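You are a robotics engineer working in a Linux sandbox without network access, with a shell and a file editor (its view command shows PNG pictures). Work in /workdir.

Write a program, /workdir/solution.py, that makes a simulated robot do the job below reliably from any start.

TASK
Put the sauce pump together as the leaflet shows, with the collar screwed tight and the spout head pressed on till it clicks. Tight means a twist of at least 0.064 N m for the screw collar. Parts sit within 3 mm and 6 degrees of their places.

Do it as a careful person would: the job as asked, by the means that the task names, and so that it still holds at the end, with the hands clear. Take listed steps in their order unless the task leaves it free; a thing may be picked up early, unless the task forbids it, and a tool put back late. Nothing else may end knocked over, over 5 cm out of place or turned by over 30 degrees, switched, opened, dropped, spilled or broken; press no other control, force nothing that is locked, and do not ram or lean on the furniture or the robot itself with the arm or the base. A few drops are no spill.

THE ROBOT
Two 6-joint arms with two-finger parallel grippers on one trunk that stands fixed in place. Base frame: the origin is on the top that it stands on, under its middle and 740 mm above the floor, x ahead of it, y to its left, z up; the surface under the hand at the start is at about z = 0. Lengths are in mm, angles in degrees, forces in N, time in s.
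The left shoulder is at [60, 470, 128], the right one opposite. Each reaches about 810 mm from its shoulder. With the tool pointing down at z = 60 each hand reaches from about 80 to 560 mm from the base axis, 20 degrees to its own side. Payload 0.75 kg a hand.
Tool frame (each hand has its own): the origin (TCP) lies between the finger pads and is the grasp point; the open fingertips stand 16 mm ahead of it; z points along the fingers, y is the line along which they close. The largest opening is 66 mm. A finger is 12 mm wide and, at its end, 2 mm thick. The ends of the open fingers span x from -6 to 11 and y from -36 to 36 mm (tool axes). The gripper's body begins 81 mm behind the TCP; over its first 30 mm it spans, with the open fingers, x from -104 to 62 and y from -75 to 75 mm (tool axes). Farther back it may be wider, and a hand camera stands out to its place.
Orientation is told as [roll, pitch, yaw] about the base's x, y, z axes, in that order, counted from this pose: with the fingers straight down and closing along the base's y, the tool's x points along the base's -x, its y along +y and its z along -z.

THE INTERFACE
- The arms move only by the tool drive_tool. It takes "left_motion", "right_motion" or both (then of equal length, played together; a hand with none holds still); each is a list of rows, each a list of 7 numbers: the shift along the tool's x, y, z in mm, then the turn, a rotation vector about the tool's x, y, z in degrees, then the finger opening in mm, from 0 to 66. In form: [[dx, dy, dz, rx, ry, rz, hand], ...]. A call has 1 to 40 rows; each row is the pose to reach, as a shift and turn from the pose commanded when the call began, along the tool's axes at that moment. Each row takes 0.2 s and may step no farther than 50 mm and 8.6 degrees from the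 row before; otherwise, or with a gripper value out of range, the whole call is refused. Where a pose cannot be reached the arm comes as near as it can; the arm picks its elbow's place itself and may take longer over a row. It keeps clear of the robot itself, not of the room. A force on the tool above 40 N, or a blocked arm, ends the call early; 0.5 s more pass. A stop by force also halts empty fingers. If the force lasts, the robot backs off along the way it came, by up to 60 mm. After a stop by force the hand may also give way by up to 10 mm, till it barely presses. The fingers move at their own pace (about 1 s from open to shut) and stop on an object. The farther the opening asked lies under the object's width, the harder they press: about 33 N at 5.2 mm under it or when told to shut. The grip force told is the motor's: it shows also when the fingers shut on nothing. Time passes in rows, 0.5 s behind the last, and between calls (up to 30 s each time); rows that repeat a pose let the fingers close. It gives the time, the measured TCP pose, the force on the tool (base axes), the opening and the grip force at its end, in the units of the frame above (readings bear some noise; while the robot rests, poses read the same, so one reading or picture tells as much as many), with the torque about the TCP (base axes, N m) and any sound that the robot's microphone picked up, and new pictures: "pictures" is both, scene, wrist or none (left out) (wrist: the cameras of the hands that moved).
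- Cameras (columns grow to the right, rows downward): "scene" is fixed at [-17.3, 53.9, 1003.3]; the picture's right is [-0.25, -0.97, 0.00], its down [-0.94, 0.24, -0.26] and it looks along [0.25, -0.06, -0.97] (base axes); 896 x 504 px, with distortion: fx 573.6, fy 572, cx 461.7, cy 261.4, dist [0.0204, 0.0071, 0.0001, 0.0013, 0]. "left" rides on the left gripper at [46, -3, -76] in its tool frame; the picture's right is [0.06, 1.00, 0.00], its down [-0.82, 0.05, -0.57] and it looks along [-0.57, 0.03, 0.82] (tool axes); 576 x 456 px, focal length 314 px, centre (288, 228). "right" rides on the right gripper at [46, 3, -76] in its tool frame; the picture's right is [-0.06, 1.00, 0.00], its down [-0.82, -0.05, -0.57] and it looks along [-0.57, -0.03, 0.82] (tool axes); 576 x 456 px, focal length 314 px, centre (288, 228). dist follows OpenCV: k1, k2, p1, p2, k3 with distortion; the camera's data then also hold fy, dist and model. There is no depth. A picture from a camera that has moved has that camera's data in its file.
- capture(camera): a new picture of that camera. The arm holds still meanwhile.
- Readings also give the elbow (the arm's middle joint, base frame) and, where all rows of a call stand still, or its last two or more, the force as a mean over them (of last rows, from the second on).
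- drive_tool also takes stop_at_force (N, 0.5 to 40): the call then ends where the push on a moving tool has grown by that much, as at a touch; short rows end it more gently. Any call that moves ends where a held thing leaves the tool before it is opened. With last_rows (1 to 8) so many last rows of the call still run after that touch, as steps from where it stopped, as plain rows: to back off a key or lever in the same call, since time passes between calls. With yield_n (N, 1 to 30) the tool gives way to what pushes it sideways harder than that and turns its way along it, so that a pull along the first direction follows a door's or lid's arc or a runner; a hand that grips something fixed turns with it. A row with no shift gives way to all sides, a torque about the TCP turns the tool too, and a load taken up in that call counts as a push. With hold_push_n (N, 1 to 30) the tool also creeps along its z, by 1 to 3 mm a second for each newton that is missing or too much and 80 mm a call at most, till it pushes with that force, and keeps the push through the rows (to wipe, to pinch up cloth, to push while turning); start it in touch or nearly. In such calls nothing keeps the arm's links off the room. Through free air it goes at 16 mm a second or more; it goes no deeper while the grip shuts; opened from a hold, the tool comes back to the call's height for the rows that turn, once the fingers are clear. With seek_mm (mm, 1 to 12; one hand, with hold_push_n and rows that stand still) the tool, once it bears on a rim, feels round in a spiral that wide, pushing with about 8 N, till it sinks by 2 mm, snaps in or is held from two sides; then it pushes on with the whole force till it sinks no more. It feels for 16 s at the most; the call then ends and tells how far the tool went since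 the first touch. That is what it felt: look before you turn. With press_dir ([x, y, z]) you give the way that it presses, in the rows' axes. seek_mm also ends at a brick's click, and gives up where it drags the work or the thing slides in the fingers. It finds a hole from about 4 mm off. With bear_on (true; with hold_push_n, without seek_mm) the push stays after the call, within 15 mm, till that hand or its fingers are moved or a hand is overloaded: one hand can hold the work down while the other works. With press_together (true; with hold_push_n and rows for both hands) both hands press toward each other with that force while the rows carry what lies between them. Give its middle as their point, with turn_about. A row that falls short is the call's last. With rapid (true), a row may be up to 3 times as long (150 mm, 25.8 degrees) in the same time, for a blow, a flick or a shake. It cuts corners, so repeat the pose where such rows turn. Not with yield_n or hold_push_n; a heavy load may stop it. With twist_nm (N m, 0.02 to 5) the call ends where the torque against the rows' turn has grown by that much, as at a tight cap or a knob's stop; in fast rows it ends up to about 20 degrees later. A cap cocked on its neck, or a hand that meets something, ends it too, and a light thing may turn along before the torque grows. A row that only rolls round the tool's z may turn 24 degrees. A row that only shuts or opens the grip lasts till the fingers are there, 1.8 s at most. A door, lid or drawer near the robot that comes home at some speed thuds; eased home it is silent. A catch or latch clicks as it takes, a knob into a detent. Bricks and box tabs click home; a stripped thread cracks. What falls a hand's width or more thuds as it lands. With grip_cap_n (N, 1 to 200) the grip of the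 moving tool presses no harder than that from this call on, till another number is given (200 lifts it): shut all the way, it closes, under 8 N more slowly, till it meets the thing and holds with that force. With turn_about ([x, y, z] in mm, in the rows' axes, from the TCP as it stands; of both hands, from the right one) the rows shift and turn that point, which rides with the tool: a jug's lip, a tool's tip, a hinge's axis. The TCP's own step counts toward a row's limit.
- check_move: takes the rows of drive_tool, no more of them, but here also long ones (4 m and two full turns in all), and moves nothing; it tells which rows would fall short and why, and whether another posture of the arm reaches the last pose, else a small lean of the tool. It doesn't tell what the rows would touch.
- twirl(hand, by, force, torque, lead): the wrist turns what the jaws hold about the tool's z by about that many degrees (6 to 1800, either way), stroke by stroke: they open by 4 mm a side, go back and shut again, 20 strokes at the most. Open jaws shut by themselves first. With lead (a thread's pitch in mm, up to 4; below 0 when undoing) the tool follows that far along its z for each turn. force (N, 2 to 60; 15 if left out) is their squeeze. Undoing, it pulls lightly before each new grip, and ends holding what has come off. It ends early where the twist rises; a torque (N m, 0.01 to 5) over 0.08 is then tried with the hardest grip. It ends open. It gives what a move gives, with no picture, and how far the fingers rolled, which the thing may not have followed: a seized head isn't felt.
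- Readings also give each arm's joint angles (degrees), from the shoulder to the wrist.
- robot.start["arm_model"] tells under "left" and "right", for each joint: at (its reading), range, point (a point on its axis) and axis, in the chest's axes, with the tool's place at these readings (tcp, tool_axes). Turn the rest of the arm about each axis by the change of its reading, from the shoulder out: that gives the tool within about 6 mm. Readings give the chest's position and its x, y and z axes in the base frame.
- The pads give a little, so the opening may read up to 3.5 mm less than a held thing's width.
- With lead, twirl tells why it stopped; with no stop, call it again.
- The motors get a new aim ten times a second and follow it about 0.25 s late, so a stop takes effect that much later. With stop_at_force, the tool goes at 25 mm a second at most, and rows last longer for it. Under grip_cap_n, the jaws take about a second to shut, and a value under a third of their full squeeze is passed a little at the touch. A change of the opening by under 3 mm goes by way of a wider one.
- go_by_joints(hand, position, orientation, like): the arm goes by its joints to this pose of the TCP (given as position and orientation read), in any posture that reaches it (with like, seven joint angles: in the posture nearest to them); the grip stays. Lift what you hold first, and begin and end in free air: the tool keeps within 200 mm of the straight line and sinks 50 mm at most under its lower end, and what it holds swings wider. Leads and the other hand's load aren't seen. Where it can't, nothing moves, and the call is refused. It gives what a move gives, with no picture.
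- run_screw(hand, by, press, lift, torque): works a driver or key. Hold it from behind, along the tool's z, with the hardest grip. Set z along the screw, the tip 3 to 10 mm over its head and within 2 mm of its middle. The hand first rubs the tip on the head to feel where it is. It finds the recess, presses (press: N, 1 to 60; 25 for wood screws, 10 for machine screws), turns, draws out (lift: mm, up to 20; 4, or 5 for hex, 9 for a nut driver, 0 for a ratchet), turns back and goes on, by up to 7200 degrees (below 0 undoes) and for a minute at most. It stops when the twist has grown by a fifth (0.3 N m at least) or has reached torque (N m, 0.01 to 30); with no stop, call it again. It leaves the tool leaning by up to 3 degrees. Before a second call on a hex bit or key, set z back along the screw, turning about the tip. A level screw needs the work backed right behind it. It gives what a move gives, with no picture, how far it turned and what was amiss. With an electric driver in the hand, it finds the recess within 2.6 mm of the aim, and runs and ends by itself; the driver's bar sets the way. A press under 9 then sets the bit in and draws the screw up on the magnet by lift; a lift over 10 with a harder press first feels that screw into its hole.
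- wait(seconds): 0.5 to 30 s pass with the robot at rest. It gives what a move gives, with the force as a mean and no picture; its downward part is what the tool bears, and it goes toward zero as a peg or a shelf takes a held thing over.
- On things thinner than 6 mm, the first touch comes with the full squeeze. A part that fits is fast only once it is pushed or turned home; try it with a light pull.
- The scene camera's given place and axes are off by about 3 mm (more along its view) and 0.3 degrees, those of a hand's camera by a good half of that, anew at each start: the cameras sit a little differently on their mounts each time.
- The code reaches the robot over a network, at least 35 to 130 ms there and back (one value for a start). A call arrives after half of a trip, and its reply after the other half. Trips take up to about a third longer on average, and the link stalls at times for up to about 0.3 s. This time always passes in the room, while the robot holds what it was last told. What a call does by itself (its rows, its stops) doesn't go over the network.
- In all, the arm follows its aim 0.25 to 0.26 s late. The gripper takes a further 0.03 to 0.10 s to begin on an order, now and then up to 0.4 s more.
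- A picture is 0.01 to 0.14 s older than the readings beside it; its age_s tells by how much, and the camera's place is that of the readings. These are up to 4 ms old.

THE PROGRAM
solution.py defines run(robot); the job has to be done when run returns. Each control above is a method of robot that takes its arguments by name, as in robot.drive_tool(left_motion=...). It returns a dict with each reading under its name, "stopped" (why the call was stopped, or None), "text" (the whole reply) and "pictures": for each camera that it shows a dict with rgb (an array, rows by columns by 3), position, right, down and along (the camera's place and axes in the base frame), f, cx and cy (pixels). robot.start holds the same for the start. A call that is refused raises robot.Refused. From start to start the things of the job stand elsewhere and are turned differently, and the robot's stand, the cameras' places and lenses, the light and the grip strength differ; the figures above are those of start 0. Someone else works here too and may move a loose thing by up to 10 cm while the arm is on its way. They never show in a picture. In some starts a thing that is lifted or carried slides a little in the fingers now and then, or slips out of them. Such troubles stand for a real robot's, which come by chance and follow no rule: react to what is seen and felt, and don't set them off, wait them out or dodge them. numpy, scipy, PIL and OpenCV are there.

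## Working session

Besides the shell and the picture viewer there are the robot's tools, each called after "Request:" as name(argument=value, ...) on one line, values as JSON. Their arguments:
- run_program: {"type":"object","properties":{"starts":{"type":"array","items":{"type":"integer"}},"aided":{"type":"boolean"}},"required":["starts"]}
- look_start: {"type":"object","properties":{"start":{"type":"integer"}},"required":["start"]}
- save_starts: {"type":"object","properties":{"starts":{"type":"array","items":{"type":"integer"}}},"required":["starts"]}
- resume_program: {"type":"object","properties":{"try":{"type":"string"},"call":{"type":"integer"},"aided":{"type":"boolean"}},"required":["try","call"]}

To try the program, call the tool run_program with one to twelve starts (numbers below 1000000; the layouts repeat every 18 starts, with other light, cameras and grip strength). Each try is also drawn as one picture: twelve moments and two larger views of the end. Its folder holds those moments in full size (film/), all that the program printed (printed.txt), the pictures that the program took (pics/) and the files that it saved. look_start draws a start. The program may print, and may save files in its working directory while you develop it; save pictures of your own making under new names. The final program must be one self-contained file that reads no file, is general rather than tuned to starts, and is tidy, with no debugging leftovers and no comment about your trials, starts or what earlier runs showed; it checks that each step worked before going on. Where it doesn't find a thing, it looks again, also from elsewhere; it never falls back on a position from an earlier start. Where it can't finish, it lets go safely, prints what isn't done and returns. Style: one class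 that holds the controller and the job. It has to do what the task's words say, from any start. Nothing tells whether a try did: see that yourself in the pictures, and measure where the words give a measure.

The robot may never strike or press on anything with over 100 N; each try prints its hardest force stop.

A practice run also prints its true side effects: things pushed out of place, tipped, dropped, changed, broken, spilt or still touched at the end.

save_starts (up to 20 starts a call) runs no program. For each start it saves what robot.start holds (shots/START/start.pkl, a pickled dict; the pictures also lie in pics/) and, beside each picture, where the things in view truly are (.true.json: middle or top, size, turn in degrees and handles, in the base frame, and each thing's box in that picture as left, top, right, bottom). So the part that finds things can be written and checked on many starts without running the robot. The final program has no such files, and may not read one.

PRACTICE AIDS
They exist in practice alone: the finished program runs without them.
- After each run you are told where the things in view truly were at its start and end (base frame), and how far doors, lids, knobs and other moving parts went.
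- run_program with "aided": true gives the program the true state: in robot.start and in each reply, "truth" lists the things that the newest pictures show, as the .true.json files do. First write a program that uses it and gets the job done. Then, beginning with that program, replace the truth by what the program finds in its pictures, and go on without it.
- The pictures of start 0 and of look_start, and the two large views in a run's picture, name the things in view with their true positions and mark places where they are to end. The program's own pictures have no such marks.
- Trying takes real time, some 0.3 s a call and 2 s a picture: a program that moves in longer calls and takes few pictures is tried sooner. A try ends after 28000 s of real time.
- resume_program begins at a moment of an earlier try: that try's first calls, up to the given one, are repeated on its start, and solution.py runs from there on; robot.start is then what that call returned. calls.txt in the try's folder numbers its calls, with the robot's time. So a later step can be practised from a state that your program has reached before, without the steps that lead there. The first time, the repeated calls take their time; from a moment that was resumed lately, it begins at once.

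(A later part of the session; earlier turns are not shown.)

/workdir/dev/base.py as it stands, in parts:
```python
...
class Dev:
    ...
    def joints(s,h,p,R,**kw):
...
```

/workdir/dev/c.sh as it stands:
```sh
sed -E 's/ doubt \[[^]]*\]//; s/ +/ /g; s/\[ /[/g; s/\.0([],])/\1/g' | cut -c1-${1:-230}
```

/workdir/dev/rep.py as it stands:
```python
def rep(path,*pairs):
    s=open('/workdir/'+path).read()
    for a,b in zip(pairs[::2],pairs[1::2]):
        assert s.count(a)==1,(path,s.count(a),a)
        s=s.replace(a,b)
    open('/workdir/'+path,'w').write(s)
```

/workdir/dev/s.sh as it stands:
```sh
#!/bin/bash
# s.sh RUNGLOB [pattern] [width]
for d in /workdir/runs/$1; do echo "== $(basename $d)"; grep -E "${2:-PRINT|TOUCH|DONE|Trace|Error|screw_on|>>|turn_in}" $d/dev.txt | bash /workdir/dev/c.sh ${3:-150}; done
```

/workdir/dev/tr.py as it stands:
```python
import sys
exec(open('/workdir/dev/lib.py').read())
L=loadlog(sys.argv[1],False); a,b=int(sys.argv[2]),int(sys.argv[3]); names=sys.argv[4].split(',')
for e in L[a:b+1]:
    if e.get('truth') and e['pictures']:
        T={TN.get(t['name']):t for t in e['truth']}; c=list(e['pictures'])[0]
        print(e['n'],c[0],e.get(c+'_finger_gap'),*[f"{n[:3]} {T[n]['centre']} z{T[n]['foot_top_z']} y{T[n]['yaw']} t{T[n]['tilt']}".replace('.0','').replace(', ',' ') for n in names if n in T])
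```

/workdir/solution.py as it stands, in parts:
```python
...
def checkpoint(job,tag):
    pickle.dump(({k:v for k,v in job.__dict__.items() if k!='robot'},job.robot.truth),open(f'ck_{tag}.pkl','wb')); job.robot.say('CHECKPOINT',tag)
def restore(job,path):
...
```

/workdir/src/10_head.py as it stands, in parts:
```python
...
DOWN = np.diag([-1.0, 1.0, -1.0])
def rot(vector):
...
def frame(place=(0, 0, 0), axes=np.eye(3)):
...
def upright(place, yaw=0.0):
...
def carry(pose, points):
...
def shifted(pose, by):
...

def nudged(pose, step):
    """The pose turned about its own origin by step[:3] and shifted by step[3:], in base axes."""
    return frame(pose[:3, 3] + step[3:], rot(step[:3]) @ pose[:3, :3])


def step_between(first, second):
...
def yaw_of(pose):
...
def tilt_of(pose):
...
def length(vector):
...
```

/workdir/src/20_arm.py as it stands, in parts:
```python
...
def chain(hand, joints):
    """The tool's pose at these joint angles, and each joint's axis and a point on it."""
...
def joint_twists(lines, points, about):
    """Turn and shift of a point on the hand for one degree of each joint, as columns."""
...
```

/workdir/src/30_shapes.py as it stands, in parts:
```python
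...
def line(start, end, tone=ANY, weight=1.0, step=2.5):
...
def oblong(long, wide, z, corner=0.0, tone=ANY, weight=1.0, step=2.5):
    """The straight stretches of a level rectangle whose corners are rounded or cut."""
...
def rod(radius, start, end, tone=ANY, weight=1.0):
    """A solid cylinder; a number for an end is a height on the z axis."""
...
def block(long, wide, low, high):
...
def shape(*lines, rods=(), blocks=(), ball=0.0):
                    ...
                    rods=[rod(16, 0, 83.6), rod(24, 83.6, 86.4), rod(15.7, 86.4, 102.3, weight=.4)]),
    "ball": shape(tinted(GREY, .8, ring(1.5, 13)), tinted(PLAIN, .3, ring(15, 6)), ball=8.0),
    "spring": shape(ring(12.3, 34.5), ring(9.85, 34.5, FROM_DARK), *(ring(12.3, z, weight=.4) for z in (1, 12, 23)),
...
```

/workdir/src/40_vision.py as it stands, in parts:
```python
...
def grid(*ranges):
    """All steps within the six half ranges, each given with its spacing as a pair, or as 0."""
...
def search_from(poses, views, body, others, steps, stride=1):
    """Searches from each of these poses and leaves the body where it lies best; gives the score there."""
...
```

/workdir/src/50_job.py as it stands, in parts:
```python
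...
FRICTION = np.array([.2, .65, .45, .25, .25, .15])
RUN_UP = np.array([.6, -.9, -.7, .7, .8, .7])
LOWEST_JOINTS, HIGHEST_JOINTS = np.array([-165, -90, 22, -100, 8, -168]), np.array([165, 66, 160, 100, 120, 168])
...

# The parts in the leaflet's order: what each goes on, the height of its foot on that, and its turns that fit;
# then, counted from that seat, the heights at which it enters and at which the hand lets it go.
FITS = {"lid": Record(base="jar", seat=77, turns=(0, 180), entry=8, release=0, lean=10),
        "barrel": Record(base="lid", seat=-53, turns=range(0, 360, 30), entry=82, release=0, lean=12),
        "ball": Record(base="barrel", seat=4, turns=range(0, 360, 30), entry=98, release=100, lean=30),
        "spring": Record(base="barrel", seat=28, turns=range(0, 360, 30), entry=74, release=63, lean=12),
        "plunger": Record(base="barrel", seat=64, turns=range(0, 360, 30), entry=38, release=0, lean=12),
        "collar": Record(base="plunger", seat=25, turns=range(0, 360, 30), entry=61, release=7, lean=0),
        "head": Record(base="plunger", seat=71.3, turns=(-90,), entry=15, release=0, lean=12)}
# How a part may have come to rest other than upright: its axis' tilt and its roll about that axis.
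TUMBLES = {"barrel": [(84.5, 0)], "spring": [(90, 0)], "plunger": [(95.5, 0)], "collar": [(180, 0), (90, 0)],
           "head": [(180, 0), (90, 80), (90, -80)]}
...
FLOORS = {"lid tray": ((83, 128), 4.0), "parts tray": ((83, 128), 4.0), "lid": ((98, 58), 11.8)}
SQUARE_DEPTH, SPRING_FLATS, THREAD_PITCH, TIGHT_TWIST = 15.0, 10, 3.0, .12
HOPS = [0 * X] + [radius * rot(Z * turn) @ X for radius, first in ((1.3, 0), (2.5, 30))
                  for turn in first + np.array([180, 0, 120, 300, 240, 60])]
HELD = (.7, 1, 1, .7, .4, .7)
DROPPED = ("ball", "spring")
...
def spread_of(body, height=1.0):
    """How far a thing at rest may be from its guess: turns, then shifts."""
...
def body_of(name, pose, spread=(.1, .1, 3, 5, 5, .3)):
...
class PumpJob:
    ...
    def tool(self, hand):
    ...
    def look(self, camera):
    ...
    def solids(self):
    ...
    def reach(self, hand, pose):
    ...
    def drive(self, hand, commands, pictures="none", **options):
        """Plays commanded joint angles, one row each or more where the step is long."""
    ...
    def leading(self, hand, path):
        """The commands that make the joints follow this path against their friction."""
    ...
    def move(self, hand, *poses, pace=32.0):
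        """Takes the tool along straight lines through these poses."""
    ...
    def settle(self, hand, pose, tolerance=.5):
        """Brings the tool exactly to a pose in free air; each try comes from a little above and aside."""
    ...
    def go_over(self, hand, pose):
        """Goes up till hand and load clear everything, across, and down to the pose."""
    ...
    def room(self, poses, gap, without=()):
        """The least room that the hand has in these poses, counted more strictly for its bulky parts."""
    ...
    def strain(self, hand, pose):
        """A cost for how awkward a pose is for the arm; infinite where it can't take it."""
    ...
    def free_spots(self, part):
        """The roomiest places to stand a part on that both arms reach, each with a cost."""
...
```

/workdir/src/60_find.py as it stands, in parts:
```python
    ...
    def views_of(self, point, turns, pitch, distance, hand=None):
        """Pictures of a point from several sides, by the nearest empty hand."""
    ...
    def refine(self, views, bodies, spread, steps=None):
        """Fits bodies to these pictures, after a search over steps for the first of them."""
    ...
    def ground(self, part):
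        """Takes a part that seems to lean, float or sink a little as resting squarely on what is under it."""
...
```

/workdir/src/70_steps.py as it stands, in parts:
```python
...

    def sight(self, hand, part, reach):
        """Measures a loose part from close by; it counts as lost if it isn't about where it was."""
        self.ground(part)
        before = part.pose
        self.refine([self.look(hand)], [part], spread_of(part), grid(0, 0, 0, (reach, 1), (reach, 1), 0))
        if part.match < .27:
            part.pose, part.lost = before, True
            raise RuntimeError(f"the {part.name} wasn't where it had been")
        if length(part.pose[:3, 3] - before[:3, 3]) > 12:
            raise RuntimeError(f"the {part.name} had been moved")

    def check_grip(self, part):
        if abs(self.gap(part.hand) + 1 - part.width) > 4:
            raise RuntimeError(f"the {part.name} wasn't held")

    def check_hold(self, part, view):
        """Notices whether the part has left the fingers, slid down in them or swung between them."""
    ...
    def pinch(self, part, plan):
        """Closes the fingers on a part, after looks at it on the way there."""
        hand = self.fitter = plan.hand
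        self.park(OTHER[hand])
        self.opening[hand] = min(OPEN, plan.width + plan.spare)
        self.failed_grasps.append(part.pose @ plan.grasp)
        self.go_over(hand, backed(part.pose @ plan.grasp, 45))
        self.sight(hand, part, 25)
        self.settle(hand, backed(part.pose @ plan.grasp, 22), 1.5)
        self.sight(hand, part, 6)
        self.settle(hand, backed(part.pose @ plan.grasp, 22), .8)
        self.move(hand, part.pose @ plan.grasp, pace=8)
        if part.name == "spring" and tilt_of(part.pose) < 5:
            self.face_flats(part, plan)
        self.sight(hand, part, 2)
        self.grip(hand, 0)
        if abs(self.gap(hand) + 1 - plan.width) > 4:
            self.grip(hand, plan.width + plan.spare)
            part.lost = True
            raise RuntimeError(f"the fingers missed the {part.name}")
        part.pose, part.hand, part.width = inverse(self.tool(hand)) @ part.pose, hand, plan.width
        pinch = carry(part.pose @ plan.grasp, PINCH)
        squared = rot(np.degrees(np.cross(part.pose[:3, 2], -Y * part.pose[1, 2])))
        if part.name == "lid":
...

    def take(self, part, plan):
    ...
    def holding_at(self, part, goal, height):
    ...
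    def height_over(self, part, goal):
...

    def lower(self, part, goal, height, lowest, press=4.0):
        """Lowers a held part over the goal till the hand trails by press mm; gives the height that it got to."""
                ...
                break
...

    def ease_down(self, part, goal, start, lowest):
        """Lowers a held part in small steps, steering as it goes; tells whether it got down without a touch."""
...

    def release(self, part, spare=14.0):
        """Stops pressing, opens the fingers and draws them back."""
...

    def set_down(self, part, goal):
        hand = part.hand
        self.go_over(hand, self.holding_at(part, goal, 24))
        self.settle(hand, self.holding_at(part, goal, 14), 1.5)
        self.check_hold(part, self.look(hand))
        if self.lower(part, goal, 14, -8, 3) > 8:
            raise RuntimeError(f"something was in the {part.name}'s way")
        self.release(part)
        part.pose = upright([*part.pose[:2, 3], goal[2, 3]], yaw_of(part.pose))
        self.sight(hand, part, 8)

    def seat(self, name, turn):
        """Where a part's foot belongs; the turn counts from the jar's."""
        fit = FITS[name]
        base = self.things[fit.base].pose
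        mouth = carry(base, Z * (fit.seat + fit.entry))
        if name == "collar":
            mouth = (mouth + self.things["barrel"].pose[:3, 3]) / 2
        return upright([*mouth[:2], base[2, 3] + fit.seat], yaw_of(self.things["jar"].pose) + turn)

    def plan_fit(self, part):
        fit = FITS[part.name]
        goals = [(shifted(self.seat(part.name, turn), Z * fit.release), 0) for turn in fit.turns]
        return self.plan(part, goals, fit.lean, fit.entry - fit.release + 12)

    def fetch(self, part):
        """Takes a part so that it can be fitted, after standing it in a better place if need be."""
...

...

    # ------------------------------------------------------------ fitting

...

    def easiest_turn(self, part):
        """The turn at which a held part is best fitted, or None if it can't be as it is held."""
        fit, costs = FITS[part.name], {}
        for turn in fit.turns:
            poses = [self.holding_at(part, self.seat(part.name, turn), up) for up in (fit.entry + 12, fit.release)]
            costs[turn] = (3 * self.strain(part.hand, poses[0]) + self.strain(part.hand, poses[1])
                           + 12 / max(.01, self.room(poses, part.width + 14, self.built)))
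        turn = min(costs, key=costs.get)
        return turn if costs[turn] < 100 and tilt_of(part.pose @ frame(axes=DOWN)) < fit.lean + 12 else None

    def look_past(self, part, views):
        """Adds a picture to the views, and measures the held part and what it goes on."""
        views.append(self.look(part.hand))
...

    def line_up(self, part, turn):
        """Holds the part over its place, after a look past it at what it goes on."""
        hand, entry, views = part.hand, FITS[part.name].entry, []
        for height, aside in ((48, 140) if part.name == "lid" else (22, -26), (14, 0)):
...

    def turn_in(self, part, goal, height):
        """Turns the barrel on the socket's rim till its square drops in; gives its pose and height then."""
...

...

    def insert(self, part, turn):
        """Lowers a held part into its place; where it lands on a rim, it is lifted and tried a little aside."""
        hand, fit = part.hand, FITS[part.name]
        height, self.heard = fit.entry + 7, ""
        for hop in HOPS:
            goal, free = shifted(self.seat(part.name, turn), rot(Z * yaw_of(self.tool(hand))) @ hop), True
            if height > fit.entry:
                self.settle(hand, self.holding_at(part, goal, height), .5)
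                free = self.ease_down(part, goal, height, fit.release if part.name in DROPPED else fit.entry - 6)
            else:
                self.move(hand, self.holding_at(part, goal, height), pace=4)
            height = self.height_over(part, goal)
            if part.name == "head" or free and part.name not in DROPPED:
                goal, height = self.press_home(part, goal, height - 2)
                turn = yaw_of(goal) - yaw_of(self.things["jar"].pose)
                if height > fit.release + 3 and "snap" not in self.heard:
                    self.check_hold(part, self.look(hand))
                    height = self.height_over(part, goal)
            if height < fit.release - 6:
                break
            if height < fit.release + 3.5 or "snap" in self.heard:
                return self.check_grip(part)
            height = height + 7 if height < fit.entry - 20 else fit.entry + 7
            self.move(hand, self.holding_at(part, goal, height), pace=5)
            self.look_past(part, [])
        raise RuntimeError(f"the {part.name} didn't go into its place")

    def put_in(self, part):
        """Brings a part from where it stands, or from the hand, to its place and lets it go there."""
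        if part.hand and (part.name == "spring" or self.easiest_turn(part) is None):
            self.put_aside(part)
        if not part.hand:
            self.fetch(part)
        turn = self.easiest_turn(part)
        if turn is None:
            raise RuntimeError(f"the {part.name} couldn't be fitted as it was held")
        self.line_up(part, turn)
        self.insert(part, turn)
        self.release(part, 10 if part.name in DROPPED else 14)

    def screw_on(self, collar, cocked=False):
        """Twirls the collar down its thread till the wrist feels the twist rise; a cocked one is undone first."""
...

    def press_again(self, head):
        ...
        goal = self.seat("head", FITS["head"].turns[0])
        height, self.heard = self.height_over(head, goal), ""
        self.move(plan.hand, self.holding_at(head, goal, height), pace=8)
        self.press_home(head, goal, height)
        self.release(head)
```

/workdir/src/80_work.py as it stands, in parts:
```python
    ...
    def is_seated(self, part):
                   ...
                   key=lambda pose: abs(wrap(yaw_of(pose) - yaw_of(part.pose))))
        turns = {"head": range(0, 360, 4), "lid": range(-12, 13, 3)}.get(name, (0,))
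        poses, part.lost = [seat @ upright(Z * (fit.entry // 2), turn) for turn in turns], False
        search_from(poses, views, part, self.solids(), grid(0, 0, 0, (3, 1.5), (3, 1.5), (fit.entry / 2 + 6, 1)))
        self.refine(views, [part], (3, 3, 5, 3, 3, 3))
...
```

```bash
cd /workdir && dev/s.sh '02[45]*' '(ease|lower) head|DONE head|>>.*(snap|heard)|press_again' 170; dev/s.sh '025*' '(ease|lower) (lid|plunger)' 150
```

```text
== 024_start10
173 >> drive_tool heard: thud
653 lower head from 14.0 to 1.3 off [-0.2 1.4] F[-0.3 -1.6 8.7] gap32.3
686 ease head FREE h-5.3 hop [0. 0.] off [-0.2 0.2] [0.2 0.3] last [-0.4 0.1] Fz 2 1 2 2 3 3 2 1 3 3 4
689 >> drive_tool heard: snap
690 lower head from 7.7 to -0.7 off [1.1 -1.3] F[1.5 -1.9 16.5] gap32.3
697 DONE head:[273, 112, 176] z[159, 193] yaw97.0 tilt1 snap
== 024_start14
457 lower head from 14.0 to 1.2 off [1.5 2.2] F[0.6 -0.3 15.7] gap32.5
495 ease head FREE h-6.5 hop [0. 0.] off [-0.2 0.2] [0.3 0.2] last [-0.5 0.4] Fz 0 2 4 4 3 3 3 2 6 4 6
497 lower head from 6.5 to 3.6 off [0.1 -0.8] F[3. -5.4 9.6] gap32.5
498 >> drive_tool heard: snap
501 lower head from -0.4 to -1.0 off [0.7 -1.4] F[0.4 -3. 18.7] gap32.5
508 DONE head:[287, 97, 176] z[159, 194] yaw84.0 tilt1 snap
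== 024_start3
197 >> drive_tool heard: thud
675 ease head FREE h-5.0 hop [0. 0.] off [0.4 0.5] [0.4 0.4] last [-0.4 0.1] Fz 2 3 2 2 2 3 2 4 3 4 4
678 >> drive_tool heard: snap
679 lower head from 8.0 to -0.5 off [0.9 -2. ] F[0.3 -1.7 13.6] gap32.5
686 DONE head:[157, 95, 176] z[159, 193] yaw-103.0 tilt1 snap
== 025_start0
== 025_start1
236 >> drive_tool heard: thud
486 lower head from 14.0 to 0.6 off [1. 1.4] F[1.7 4.3 14.1] gap32.5
522 ease head FREE h-6.1 hop [0. 0.] off [-0.2 0.2] [0.3 0.2] last [-0.1 0.1] Fz 2 2 2 2 3 2 3 2 4 5 5 5
524 >> drive_tool heard: snap
526 lower head from 6.9 to 0.2 off [0.3 -1.7] F[1.4 -1.5 19. ] gap32.5
550 lower head from 1.0 to 0.5 off [0.8 -1.3] F[-0.9 -1.1 17.3] gap32.5
553 lower head from -3.5 to -0.1 off [1.5 -3.2] F[-1.3 0.1 25.8] gap32.5
556 press_again 
560 DONE head:[161, 101, 176] z[160, 193] yaw-97.0 tilt0 
== 025_start2
311 >> drive_tool heard: thud
614 lower head from 14.0 to 0.2 off [2.1 3.7] F[-0.1 -0.8 17.7] gap32.7
656 ease head FREE h-2.1 hop [0. 0.] off [0.1 0.4] [0.4 0.4] last [-0.7 0.3] Fz 4 3 4 -1 2 3 3 4 -0 -0 2 3
659 lower head from 10.9 to 5.1 off [0.8 -1.5] F[2.8 -7.6 9.9] gap32.3
661 >> drive_tool heard: snap
663 lower head from 1.1 to 0.5 off [0.8 -1.3] F[2.3 -4.7 15. ] gap32.3
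670 DONE head:[296, 34, 177] z[159, 194] yaw-2.0 tilt1 snap
== 025_start4
224 >> drive_tool heard: thud
466 lower head from 14.0 to 0.5 off [-0.6 1.1] F[0.7 0.4 14.9] gap32.4
501 ease head FREE h-6.6 hop [0. 0.] off [-0.3 -0.1] [0.2 0.4] last [-0.5 -0.4] Fz 3 3 3 3 2 2 4 3 4 4 5 4
503 >> drive_tool heard: snap
504 lower head from 6.4 to 1.0 off [1.2 -0.9] F[1.8 -3.2 14.9] gap32.4
511 DONE head:[316, 192, 176] z[159, 193] yaw-180.0 tilt1 snap
== 025_start5
367 >> drive_tool heard: thud
644 ease head FREE h-4.8 hop [0. 0.] off [-0.3 -0.1] [0.3 0.6] last [-0.7 0.8] Fz 2 3 0 2 2 1 3 3 5 -4 -0 1
647 >> drive_tool heard: snap
648 lower head from 8.2 to 0.5 off [-0.2 -1.8] F[1.9 -5.2 12.5] gap32.5
655 DONE head:[295, 69, 177] z[159, 194] yaw6.0 tilt1 snap
== 025_start6
240 >> drive_tool heard: thud
== 025_start7
214 >> drive_tool heard: thud
468 lower head from 14.0 to 0.6 off [0.5 1.2] F[-0.8 0.1 13.6] gap32.6
504 ease head FREE h-5.7 hop [0. 0.] off [-0.3 0.1] [0.2 0.3] last [-0.3 0.8] Fz 2 2 2 3 3 -0 3 3 3 3 4 4
507 >> drive_tool heard: snap
508 lower head from 7.3 to 0.6 off [0.8 -1.9] F[2.6 -3.4 16.1] gap32.3
515 DONE head:[300, 115, 176] z[159, 194] yaw88.0 tilt1 snap
== 025_start8
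207 >> drive_tool heard: thud
506 lower head from 14.0 to -0.0 off [0.2 2.2] F[0. -1.2 11.2] gap32.7
549 ease head FREE h-3.7 hop [0. 0.] off [-0.5 0.4] [0.7 0.4] last [-0.9 0.3] Fz 2 4 -1 3 3 2 2 0 3 5 -0 0
552 lower head from 9.3 to 5.5 off [1. -1.1] F[4.9 -7.5 9.3] gap32.4
555 >> drive_tool heard: snap
556 lower head from 1.5 to 0.9 off [0.8 -1. ] F[4.7 -4.4 14.5] gap32.4
563 DONE head:[358, 102, 176] z[158, 193] yaw161.0 tilt2 snap
== 025_start9
506 ease head TOUCH h0.9 hop [0. 0.] off [-0. -0.2] [0.5 0.4] last [-0.8 0.3] Fz -0 4 5 -2 5 4 -0 6 7
508 lower head from 13.9 to 15.7 off [0.9 1.2] F[5.3 11. 9.3] gap32.7
528 ease head FREE h-1.4 hop [-1.3 -0. ] off [0.1 -0.3] [0.6 0.5] last [1.1 0.4] Fz 1 4 5 4 1 2 4 6 5 0 -5 -6
531 lower head from 11.6 to 7.2 off [0.6 0.8] F[4.2 9.2 9.8] gap32.7
534 lower head from 3.2 to 6.1 off [1.1 1.3] F[1.6 4.9 13.8] gap32.7
552 ease head TOUCH h0.6 hop [1.3 0. ] off [-0.6 -0.5] [0.4 0.6] last [-1.2 0.3] Fz 5 5 2 4 4 4 4 5 6 8
556 lower head from 13.6 to 6.8 off [1. -0.] F[4.5 10.6 7.6] gap32.7
559 lower head from 2.8 to 5.4 off [1.6 0.8] F[3. 7.1 10.1] gap32.7
579 ease head FREE h-5.2 hop [-0.6 1.1] off [-0.3 0.1] [0.4 0.4] last [0.6 -0.1] Fz -2 4 4 -3 3 4 5 4 4 4 4 6
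582 lower head from 7.8 to 7.0 off [-0.3 0.9] F[3.3 9.8 9.7] gap32.7
585 lower head from 3.0 to 5.6 off [-0.1 0.8] F[4.4 7.4 10.4] gap32.7
596 ease head TOUCH h4.4 hop [0.6 -1.1] off [0.1 0.2] [0.6 0.2] last [-0.4 -0. ] Fz 1 -1 4
601 lower head from 17.4 to 7.0 off [1.5 1. ] F[3.5 8.5 7.6] gap32.7
604 lower head from 3.0 to 5.4 off [1.5 1.4] F[4.2 7.1 12.1] gap32.7
623 ease head FREE h-5.2 hop [-0.7 -1.1] off [-0.1 -0.6] [0.3 0.5] last [-0.8 0.2] Fz 4 -3 3 4 4 4 4 1 0 4 3 4
626 lower head from 7.8 to 7.8 off [1.3 0.6] F[4.1 8.3 9.4] gap32.3
629 lower head from 3.8 to 6.5 off [1.8 0.3] F[3.5 7.3 10.5] gap32.3
649 ease head FREE h-5.1 hop [0.7 1.1] off [-0.1 -0.5] [0.4 0.2] last [0.4 -0.4] Fz 1 5 5 5 5 3 4 4 4 4 4 5
652 lower head from 7.9 to 6.6 off [-0.5 0.5] F[4.9 10.1 7.6] gap32.3
655 lower head from 2.6 to 5.9 off [0.5 1.2] F[3.6 7.1 10.6] gap32.3
673 ease head FREE h-5.7 hop [-2.2 -1.2] off [0.1 0.2] [0.5 0.3] last [0.2 -0.1] Fz 2 2 0 4 4 -1 4 4 4 5 -3 0
675 lower head from 7.3 to 8.1 off [0.2 1.1] F[5.5 10.2 9.1] gap32.3
678 lower head from 4.1 to 6.8 off [-0. 1.6] F[3.7 6.9 11.8] gap32.3
698 ease head TOUCH h-3.3 hop [2.2 1.3] off [-0. -0.4] [1. 0.2] last [-0.8 -0.4] Fz 4 4 3 -4 1 -2 -0 4 1 -1 2 5
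701 lower head from 9.7 to 5.6 off [0.4 2.3] F[3.9 8. 10.6] gap32.3
703 >> drive_tool heard: snap
705 lower head from 1.6 to 1.2 off [1. 2.7] F[3.1 6.5 14.2] gap32.3
712 DONE head:[332, 42, 177] z[159, 194] yaw138.0 tilt1 snap
== 025_start0
78 ease lid FREE h-5.9 hop [0. 0.] off [-0.2 0.4] [0.4 0.4] last [-0.1 0.8] Fz 2 1 1 -3 0 0 0 1 1 0 -0 0
80 lower lid from 0.1 to -0.0 off [0.2 -1.3] F[0.6 -0.1 14.4] gap49.5
== 025_start1
70 ease lid FREE h-5.6 hop [0. 0.] off [0.1 -0.1] [0.3 0.4] last [0.6 -0.4] Fz 1 -0 0 1 1 0 -0 0 1 1 1 1
71 lower lid from 0.4 to 1.1 off [0.3 0.2] F[1. 2.1 15.3] gap49.6
324 ease plunger FREE h-6.1 hop [0. 0.] off [-0.2 -0.1] [0.2 0.2] last [-0.3 -0. ] Fz 2 3 2 2 3 3 0 3 3 3 2 2
333 lower plunger from 29.9 to -0.4 off [0.5 -1.5] F[0.4 -1.3 14.6] gap10.7
== 025_start2
75 ease lid FREE h-6.0 hop [0. 0.] off [-0.4 0.2] [0.6 0.5] last [-0.3 1.1] Fz -2 -0 0 1 -0 0 0 0 0 1 1 0
77 lower lid from -0.0 to 0.2 off [-0.7 -1.2] F[-2.1 2.6 15.8] gap49.4
421 lower plunger from 14.0 to -0.9 off [0.8 3.1] F[0.1 2.7 13.7] gap10.6
459 ease plunger FREE h-3.0 hop [0. 0.] off [0. 0.6] [0.6 0.3] last [-0.2 0.3] Fz -0 2 -2 3 3 3 3 3 -2 1 1 3
469 lower plunger from 33.0 to -0.5 off [1.3 -2.6] F[1.5 -2. 15.9] gap10.6
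== 025_start4
72 ease lid FREE h-6.0 hop [0. 0.] off [-0.1 -0.1] [0.5 0.5] last [-0.7 0.4] Fz 0 0 1 2 -1 1 0 1 1 1 -0 1
74 lower lid from 0.0 to -0.2 off [-0.4 -1.4] F[-0.2 1. 17.1] gap49.6
303 lower plunger from 14.0 to -1.1 off [2.1 -0.1] F[0.4 -0.1 11.7] gap10.4
343 ease plunger FREE h-5.3 hop [0. 0.] off [-0.4 -0.1] [0.3 0.3] last [-0.5 -0.1] Fz 3 3 2 2 3 3 2 2 3 3 3 3
352 lower plunger from 30.7 to -0.3 off [1.4 -1.5] F[2.5 -3.2 15.5] gap10.4
== 025_start5
71 ease lid FREE h-5.1 hop [0. 0.] off [-0.2 0.1] [0.8 0.5] last [-0.4 0.8] Fz 1 1 -0 -2 -2 -1 0 1 1 -1 0 0
73 lower lid from 0.9 to 0.3 off [-0.3 -1.4] F[-0.7 0.5 15. ] gap49.4
499 ease plunger FREE h-7.8 hop [0. 0.] off [-0.2 0.4] [0.4 0.1] last [0.4 0.3] Fz 3 3 2 3 3 2 2 2 2 3 2 2
508 lower plunger from 28.2 to -0.3 off [0.5 -2.3] F[2.4 -3. 12. ] gap10.7
== 025_start6
73 ease lid FREE h-5.1 hop [0. 0.] off [0.4 0.4] [0.3 0.5] last [0.8 0.4] Fz -0 0 2 1 -0 0 -0 1 1 1 1 0
75 lower lid from 0.9 to 0.7 off [-0.6 -1.3] F[0.3 -1.6 13.7] gap49.6
332 ease plunger FREE h-3.8 hop [0. 0.] off [0. 0.6] [0.6 0.3] last [0.2 0.5] Fz -1 3 4 1 4 1 2 0 -0 3 2 3
343 lower plunger from 32.2 to -7.6 off [1.9 -0.9] F[2.3 -4.3 14. ] gap10.5
367 ease plunger FREE h-5.4 hop [0. 0.] off [-0.2 0.2] [0.4 0.8] last [0.5 -1. ] Fz 1 -1 3 4 4 4 4 3 0 2 4 2
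378 lower plunger from 30.6 to -9.2 off [0.3 -0.2] F[0.7 -0.5 2.4] gap10.5
402 ease plunger FREE h-6.3 hop [0. 0.] off [-0.2 0.5] [0.3 0.5] last [0.3 -0.7] Fz 1 3 2 3 4 2 3 4 3 4 2 4
412 lower plunger from 29.7 to -8.0 off [0.2 0.3] F[-1.4 1.3 1. ] gap10.5
436 ease plunger FREE h-6.3 hop [0. 0.] off [-0.2 0.3] [0.5 0.2] last [-0.1 0.2] Fz 4 -4 2 4 4 2 4 3 3 4 3 4
446 lower plunger from 29.7 to -10.2 off [-0.3 -0.3] F[2.4 -2.9 2.9] gap10.5
467 ease plunger FREE h-4.5 hop [0. 0.] off [-0.1 0.3] [0.5 0.1] last [-0. 0.] Fz -2 3 -0 4 4 3 4 4 0 1 3 3
478 lower plunger from 31.5 to -11.2 off [-0.1 -0.3] F[-0.2 0.7 0.2] gap10.5
487 lower plunger from 14.0 to -10.1 off [-1.2 0.7] F[0.3 -3. 3.4] gap10.5
== 025_start7
83 ease lid FREE h-6.7 hop [0. 0.] off [0.4 -0.4] [0.6 0.4] last [1. -0.6] Fz 1 1 -0 0 0 1 1 2 1 -0 2 2
84 lower lid from -0.7 to 1.0 off [0.7 0.9] F[-1.2 5.4 16.8] gap49.6
340 ease plunger FREE h-5.8 hop [0. 0.] off [-0.2 0.3] [0.4 0.5] last [-0.5 -0.1] Fz 4 -1 1 1 3 2 3 2 3 3 2 2
350 lower plunger from 30.2 to -0.8 off [2.1 -2.6] F[2.8 -1.4 15.1] gap10.6
== 025_start8
74 ease lid FREE h-5.0 hop [0. 0.] off [-0.4 -0.1] [0.5 0.4] last [0.2 0.1] Fz -1 -1 -0 -0 0 2 1 1 -0 -1 1 1
76 lower lid from 1.0 to 0.4 off [0.2 -0.7] F[2.1 -1.2 13.7] gap49.6
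294 lower plunger from 14.0 to -0.7 off [0.8 2.3] F[0.3 2.6 10.8] gap10.8
325 ease plunger TOUCH h5.9 hop [0. 0.] off [-0.4 0.8] [0.5 0.2] last [-0.7 0.8] Fz -1 -4 3
344 ease plunger FREE h-6.8 hop [-1.3 0. ] off [0. 0.4] [0.5 0.3] last [-0.4 0.6] Fz 2 2 2 3 2 3 2 1 3 4 2 2
353 lower plunger from 29.2 to -0.5 off [1.6 -1.6] F[3.7 -5.5 9.1] gap10.7
== 025_start9
78 ease lid FREE h-5.7 hop [0. 0.] off [0.3 1.3] [0.4 0.3] last [0.4 1.7] Fz -1 0 0 1 0 -1 0 0 -0 -0 0 0
80 lower lid from 0.3 to -0.9 off [-1. -1.7] F[1.8 -5.5 11.4] gap49.5
319 ease plunger FREE h-3.0 hop [0. 0.] off [-0.4 -0.1] [0.6 0.8] last [-0.8 0.2] Fz 4 2 5 4 4 3 -3 -4 -3 3 4 4
330 lower plunger from 33.0 to -0.7 off [0.6 2. ] F[5. 9.8 9.2] gap10.6
```

```bash
cd /workdir && ls -t dev | head -30; tail -n 12 runs/023_start10/solution.py; grep CHECKPOINT runs/025_start{0,1,6,9}/dev.txt | sed 's/runs.025_//; s/dev.txt://; s/CHECKPOINT//' | tr '\n' ' '; for s in 2 4 5 7 8; do python dev/tr.py 025_start$s $(grep -m1 'screw_on collar' runs/025_start$s/dev.txt | cut -d' ' -f1) $(grep -m1 'DONE collar' runs/025_start$s/dev.txt | cut -d' ' -f1) jar,collar | sed -n '1p;$p'; done
```

```text
hold.py
rp2.py
full3.py
m4.py
bias2.py
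bias.py
pk2.py
pk.py
tm.py
sp.py
tr.py
s.sh
full2.py
h3.py
h2.py
h1.py
pics.py
replay.py
build.sh
names.py
wrap.py
full.py
d2.py
d1.py
data.py
calls.py
m3.py
x9.py
rep.py
x8.py
traced('fit',lambda s,r,n: (s.robot.say('DONE',tr(s,n),s.heard),checkpoint(s,n)))
_print=print; JOB=[]
def print(*a):
    JOB[0].robot.say('PRINT',*a); _print(*[str(x)[:90] for x in a])
def safe(f):
    def run(robot):
        job=PumpJob(Spy(robot)); JOB[:]=[job]
        try: f(job)
        except Exception: job.robot.say(traceback.format_exc()); _print(traceback.format_exc()[-300:])
    return run
@safe
def run(job): job.work()
start0/46  cal start0/87  lid start1/40  cal start1/78  lid start1/209  barrel start1/241  ball start1/291  spring start1/340  plunger start1/464  collar start1/560  head start6/40  cal start6/82  lid start6/185  barrel start6/245  ball start6/299  spring start9/45  cal start9/87  lid start9/192  barrel start9/226  ball start9/285  spring start9/337  plunger start9/476  collar start9/712  head 575 l 65.7 jar [299 60 43] z[0 85] y-1 t0 col [300 61 128] z[119 136] y32 t0
589 l 65.4 jar [299 60 43] z[0 85] y-1 t0 col [298 61 122] z[113 130] y33 t0
435 l 65.6 jar [315 164 43] z[0 85] y-180 t0 col [315 166 128] z[119 136] y-177 t0
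447 l 66.0 jar [315 164 43] z[0 85] y-180 t0 col [316 164 122] z[113 130] y-177 t0
594 l 65.8 jar [292 97 43] z[0 85] y6 t0 col [292 95 128] z[119 136] y5 t0
606 l 65.8 jar [292 96 43] z[0 85] y6 t0 col [293 96 122] z[113 130] y3 t0
433 l 65.9 jar [274 117 43] z[0 85] y88 t0 col [274 117 128] z[119 136] y-149 t0
447 l 65.9 jar [274 117 43] z[0 85] y88 t0 col [273 116 122] z[113 130] y-149 t0
474 l 65.8 jar [348 77 43] z[0 85] y161 t0 col [350 76 128] z[119 136] y-153 t0
484 l 65.5 jar [348 77 43] z[0 85] y161 t0 col [349 76 122] z[113 130] y-155 t0
```

```bash
cd /workdir && mkdir -p old/src_e && cp src/* old/src_e/ && cat > /tmp/e1.py <<'E'
exec(open('/workdir/dev/rep.py').read())
import re
s=open('/workdir/src/50_job.py').read()
a=s.index("# The parts in the leaflet's order"); b=s.index("# How a part may have come")
s=s[:a]+'''# The parts in the leaflet's order: what each goes on, the height of its foot on that, and its turns that fit;
# then, counted from that seat, the heights at which it passes a rim and at which it is let go or pressed.
ANY_TURN = range(0, 360, 30)
FITS = {"lid": Record(base="jar", seat=77, turns=(0, 180), rims=(8,), release=0, lean=10),
        "barrel": Record(base="lid", seat=-53, turns=(0, 90, 180, 270), rims=(82, 16), release=0, lean=12),
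        "ball": Record(base="barrel", seat=4, turns=ANY_TURN, rims=(98,), release=100, lean=30),
        "spring": Record(base="barrel", seat=28, turns=ANY_TURN, rims=(74, 66), release=63, lean=12),
        "plunger": Record(base="barrel", seat=64, turns=ANY_TURN, rims=(38,), release=0, lean=12),
        "collar": Record(base="plunger", seat=25, turns=ANY_TURN, rims=(61, 12.5), release=6, lean=0),
        "head": Record(base="plunger", seat=71.3, turns=(-90,), rims=(15,), release=6, lean=12)}
'''+s[b:]
open('/workdir/src/50_job.py','w').write(s)
rep('src/50_job.py','SQUARE_DEPTH, SPRING_FLATS, THREAD_PITCH, TIGHT_TWIST = 15.0, 10, 3.0, .12','SPRING_FLATS, THREAD_PITCH, TIGHT_TWIST = 10, 3.0, .12',
 'RUN_UP =','GIVE = np.array([0, .0126, .0126, 0, .0126, 0])  # degrees for each newton, at a lever of one mm a degree\nRUN_UP =')
rep('src/30_shapes.py','''    "ball": shape(''','''    "square": shape(oblong(35, 35, 68.5, 2.3, step=1.5),
                    *(line([x, y, 68.5], [x, y, 83], step=1.5) for one in (-17.5, 17.5) for other in (-15.2, 15.2)
                      for x, y in ((one, other), (other, one))),
                    rods=[rod(24, 83.6, 86.4, weight=0), rod(16, 0, 68.5, weight=0)],
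                    blocks=[block(35, 30.4, 68.5, 84), block(30.4, 35, 68.5, 84)]),
    "ball": shape(''')
s=open('/workdir/src/70_steps.py').read()
def swap(s,start,end,new):
    a=s.index(start); b=s.index(end) if end else len(s); return s[:a]+new+s[b:]
s=swap(s,'    def lower(','    def release(','''    def ease_down(self, part, goal, height, end, rims=()):
        """Lowers a held part, steering as it goes, till it touches something; gives the height that it got to."""
        hand, forces, lowest = part.hand, [], end - 16 * (part.name not in DROPPED or not rims)
        while height > lowest:
            at_rim = any(-6 < height - rim < 8 for rim in rims)
            height = max(lowest, height - (1.1 if at_rim else 2.6))
            self.move(hand, self.holding_at(part, goal, height))
            forces.append(self.reply[hand + "_ft_force"][2])
            if forces[-1] > np.clip(np.percentile(forces, 60), 2.5, 4.5) + (3 if at_rim else 4.5):
                break
            self.trim[hand] = self.trim[hand] + .3 * (self.goal[hand] - self.joints[hand])
        return self.height_over(part, goal)

''')
s=swap(s,'    def set_down(','    def plan_fit(','''    def set_down(self, part, goal):
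        hand = part.hand
        self.go_over(hand, self.holding_at(part, goal, 26))
        self.settle(hand, self.holding_at(part, goal, 16), 1.5)
        self.check_hold(part, self.look(hand))
        if self.ease_down(part, goal, 16, 0) > 10:
            raise RuntimeError(f"something was in the {part.name}'s way")
        self.release(part)
        part.pose = upright([*part.pose[:2, 3], goal[2, 3]], yaw_of(part.pose))
        self.sight(hand, part, 8)

    def seat(self, name, turn):
        """Where a part's foot belongs; the turn counts from the jar's."""
        fit = FITS[name]
        base = self.things[fit.base].pose
        mouth = carry(base, Z * (fit.seat + fit.rims[0]))
        if name == "collar":
            mouth = (mouth + self.things["barrel"].pose[:3, 3]) / 2
        yaw = yaw_of(base if name == "barrel" else self.things["jar"].pose)
        return upright([*mouth[:2], base[2, 3] + fit.seat], yaw + turn)

''')
s=swap(s,'    def fetch(','    # ------------------------------------------------------------ fitting','''    def sight_square(self, barrel):
        """Measures how the square under the barrel's flange is turned."""
        views = self.views_of(carry(barrel.pose, 75 * Z), (-50, 50), -25, 200)
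        self.measure(views, barrel, 25)
        square, poses = body_of("square", barrel.pose), turned(barrel.pose, np.arange(-45, 45, 1.5))
        search_from(poses, views, square, (), grid(0, 0, 0, (.5, .5), (.5, .5), 0))
        barrel.pose = upright(barrel.pose[:3, 3], yaw_of(square.pose))

    def fetch(self, part):
        """Takes a part so that it can be fitted, after standing it in a better place if need be."""
        plan = self.plan_fit(part)
        if part.name != "lid" and (plan is None or plan.cost > 6):
            goals = []
            for spot, cost in self.free_spots(part):
                for yaws in ((0, 180), (60, 240), (120, 300)) if part.name == "head" else (ANY_TURN,):
                    onward = self.plan_fit(Record(name=part.name, pose=upright(spot, yaws[0])))
                    goals += [(upright(spot, yaw), cost + onward.cost) for yaw in yaws if onward]
            aside = self.plan(part, goals, 90, 0)
            if aside and (plan is None or aside.cost + 3 < plan.cost):
                self.take(part, aside)
                self.set_down(part, aside.goal)
        if part.name == "barrel" and tilt_of(part.pose) < 5:
            self.sight_square(part)
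        plan = self.plan_fit(part)
        if plan is None:
            part.lost = True
            raise RuntimeError(f"no way was found to take the {part.name}")
        self.take(part, plan)

    def put_aside(self, part):
        """Stands a held part on a free spot; the lid goes back to where it lay."""
        spots = self.free_spots(part) if part.name != "lid" else ()
        options = [(cost + self.strain(part.hand, pose) + 12 / max(.01, self.room([pose], part.width + 14)), goal)
                   for spot, cost in spots for goal in turned(frame(spot), ANY_TURN)
                   for pose in [self.holding_at(part, goal, 5)]]
        self.set_down(part, min(options, key=lambda option: option[0])[1] if options else part.stood)

''')
s=swap(s,'    def turn_in(','    def screw_on(','''    def insert(self, part, turn):
        """Lowers a held part into its place; where it lands on a rim, it is lifted and tried a little aside."""
        hand, fit = part.hand, FITS[part.name]
        height, self.heard = fit.rims[0] + 7, ""
        for *hop, twist in HOPS:
            goal = shifted(self.seat(part.name, turn), rot(Z * yaw_of(self.tool(hand))) @ hop)
            goal = goal @ upright(0 * Z, twist * (part.name == "barrel"))
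            if height > fit.rims[0]:
                self.settle(hand, self.holding_at(part, goal, height), .5)
            height = self.ease_down(part, goal, height, fit.release, fit.rims)
            if height < fit.release + 3.5:
                self.check_grip(part)
                return goal
            self.move(hand, self.holding_at(part, goal, height + 9), pace=5)
            self.look_past(part, [])
            height = max(self.height_over(part, goal), min(fit.rims, key=lambda rim: abs(rim - height)) + 7)
        raise RuntimeError(f"the {part.name} didn't go into its place")

    def press_home(self, head, goal):
        """Presses the head straight down, harder step by step, till it is heard to snap on."""
        hand = head.hand
        for force in range(4, 33, 4):
            if "snap" in self.heard or self.reply[hand + "_ft_force"][2] > 30:
                return
            height = self.height_over(head, goal)
            self.goal[hand], joints = (self.reach(hand, self.holding_at(head, goal, height + up)) for up in (2, 0))
            pose, lines, points = chain(hand, joints)
            push = -force * GIVE * joint_twists(lines, points, pose[:3, 3])[5]
            self.drive(hand, self.leading(hand, [joints] * 3) + push)

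    def put_in(self, part):
        """Brings a part to its place and lets it go there; one that is still in the hand is first taken anew."""
        if part.hand:
            self.put_aside(part)
        self.fetch(part)
        turn = self.easiest_turn(part)
        self.line_up(part, turn)
        goal = self.insert(part, turn)
        if part.name == "head":
            self.press_home(part, goal)
        self.release(part, 10 if part.name in DROPPED else 14)

''')
s=swap(s,'    def easiest_turn(','    def look_past(','''    def easiest_turn(self, part):
        """The turn at which a held part is best fitted."""
        fit, costs = FITS[part.name], {}
        for turn in fit.turns:
            poses = [self.holding_at(part, self.seat(part.name, turn), up) for up in (fit.rims[0] + 12, fit.release)]
            costs[turn] = (3 * self.strain(part.hand, poses[0]) + self.strain(part.hand, poses[1])
                           + 12 / max(.01, self.room(poses, part.width + 14, self.built)))
        if min(costs.values()) > 100 or tilt_of(part.pose @ frame(axes=DOWN)) > fit.lean + 12:
            raise RuntimeError(f"the {part.name} couldn't be fitted as it was held")
        return min(costs, key=costs.get)

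''')
s=swap(s,'    def sight(','    def check_grip(','''    def measure(self, views, part, reach):
        """Measures a loose part in close pictures; it counts as lost if it isn't about where it was."""
        self.ground(part)
        before = part.pose
        if reach > 10 and part.name in SWIVELS and abs(before[2, 2]) > .99:
            search_from(turned(before, SWIVELS[part.name]), views, part, self.solids(), grid(0, 0, 0, *[(reach, 2)] * 2, 0))
            self.refine(views, [part], spread_of(part), grid(0, 0, (3, 1), (2, 1), (2, 1), 0))
        else:
            self.refine(views, [part], spread_of(part), grid(0, 0, 0, (reach, 1), (reach, 1), 0))
        if part.match < .27:
            part.pose, part.lost = before, True
            raise RuntimeError(f"the {part.name} wasn't where it had been")
        moved = step_between(before, part.pose)
        if length(moved[3:]) > 12 or length(moved[:3]) > 12:
            raise RuntimeError(f"the {part.name} had been moved")

    def sight(self, hand, part, reach):
        self.measure([self.look(hand)], part, reach)

''')
s=s.replace('fit.entry - fit.release + 12','fit.rims[0] - fit.release + 12').replace('FITS[part.name].entry','FITS[part.name].rims[0]')
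open('/workdir/src/70_steps.py','w').write(s)
rep('src/70_steps.py','''        part.pose, part.hand, part.width = inverse''','''        part.stood = part.pose
        part.pose, part.hand, part.width = inverse''',
'''        height, self.heard = self.height_over(head, goal), ""
        self.move(plan.hand, self.holding_at(head, goal, height), pace=8)
        self.press_home(head, goal, height)
''','''        self.move(plan.hand, self.holding_at(head, goal, self.height_over(head, goal)), pace=8)
        self.press_home(head, goal)
''')
rep('src/80_work.py','''        turns = {"head": range(0, 360, 4), "lid": range(-12, 13, 3)}.get(name, (0,))
        poses, part.lost = [seat @ upright(Z * (fit.entry // 2), turn) for turn in turns], False
''','''        poses, part.lost = turned(shifted(seat, Z * (fit.rims[0] // 2)), SWIVELS.get(name, (0,))), False
''','(fit.entry / 2 + 6, 1)','(fit.rims[0] / 2 + 6, 1)')
rep('src/50_job.py','''HOPS = [0 * X] + [radius * rot(Z * turn) @ X for radius, first in ((1.3, 0), (2.5, 30))
                  for turn in first + np.array([180, 0, 120, 300, 240, 60])]
''','''# The shifts and turns with which a part is tried, one after the other.
HOPS = [(*radius * rot(Z * turn) @ X, twist)
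        for radius, turn, twist in ((0, 0, 0), (0, 0, 0), (1.3, 180, 3), (1.3, 0, -3), (1.3, 120, 0), (1.3, 300, 0),
                                    (1.3, 240, -3), (1.3, 60, 3), (2.5, 180, 0), (2.5, 0, 0), (2.5, 90, 0), (2.5, 270, 0))]
SWIVELS = {"head": range(0, 360, 4), "lid": range(-30, 31, 3)}
''')
rep('src/10_head.py','''def nudged(''','''def turned(pose, turns):
    """The pose turned about the vertical through its origin by each of these angles."""
    return [frame(pose[:3, 3], rot(Z * turn) @ pose[:3, :3]) for turn in turns]


def nudged(''')
E
python /tmp/e1.py && grep -n "entry\|turned" src/*.py | grep -v '"""'; sed -n '/def search(/,/return scores/p' src/40_vision.py | grep -n turned
```

```text
src/10_head.py:49:def turned(pose, turns):
src/40_vision.py:244:            turned = (steps.reshape(-1, 3) @ axes.T).reshape(-1, 6)
src/40_vision.py:245:            total += stride * sweep(view, rows[::stride], normals[::stride], origin, turned)
src/70_steps.py:8:            search_from(turned(before, SWIVELS[part.name]), views, part, self.solids(), grid(0, 0, 0, *[(reach, 2)] * 2, 0))
src/70_steps.py:149:        square, poses = body_of("square", barrel.pose), turned(barrel.pose, np.arange(-45, 45, 1.5))
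src/70_steps.py:178:                   for spot, cost in spots for goal in turned(frame(spot), ANY_TURN)
src/70_steps.py:220:        hand, entry, views = part.hand, FITS[part.name].rims[0], []
src/70_steps.py:222:            pose = self.holding_at(part, self.seat(part.name, turn), entry + height)
src/80_work.py:41:        poses, part.lost = turned(shifted(seat, Z * (fit.rims[0] // 2)), SWIVELS.get(name, (0,))), False
9:            turned = (steps.reshape(-1, 3) @ axes.T).reshape(-1, 6)
10:            total += stride * sweep(view, rows[::stride], normals[::stride], origin, turned)
```

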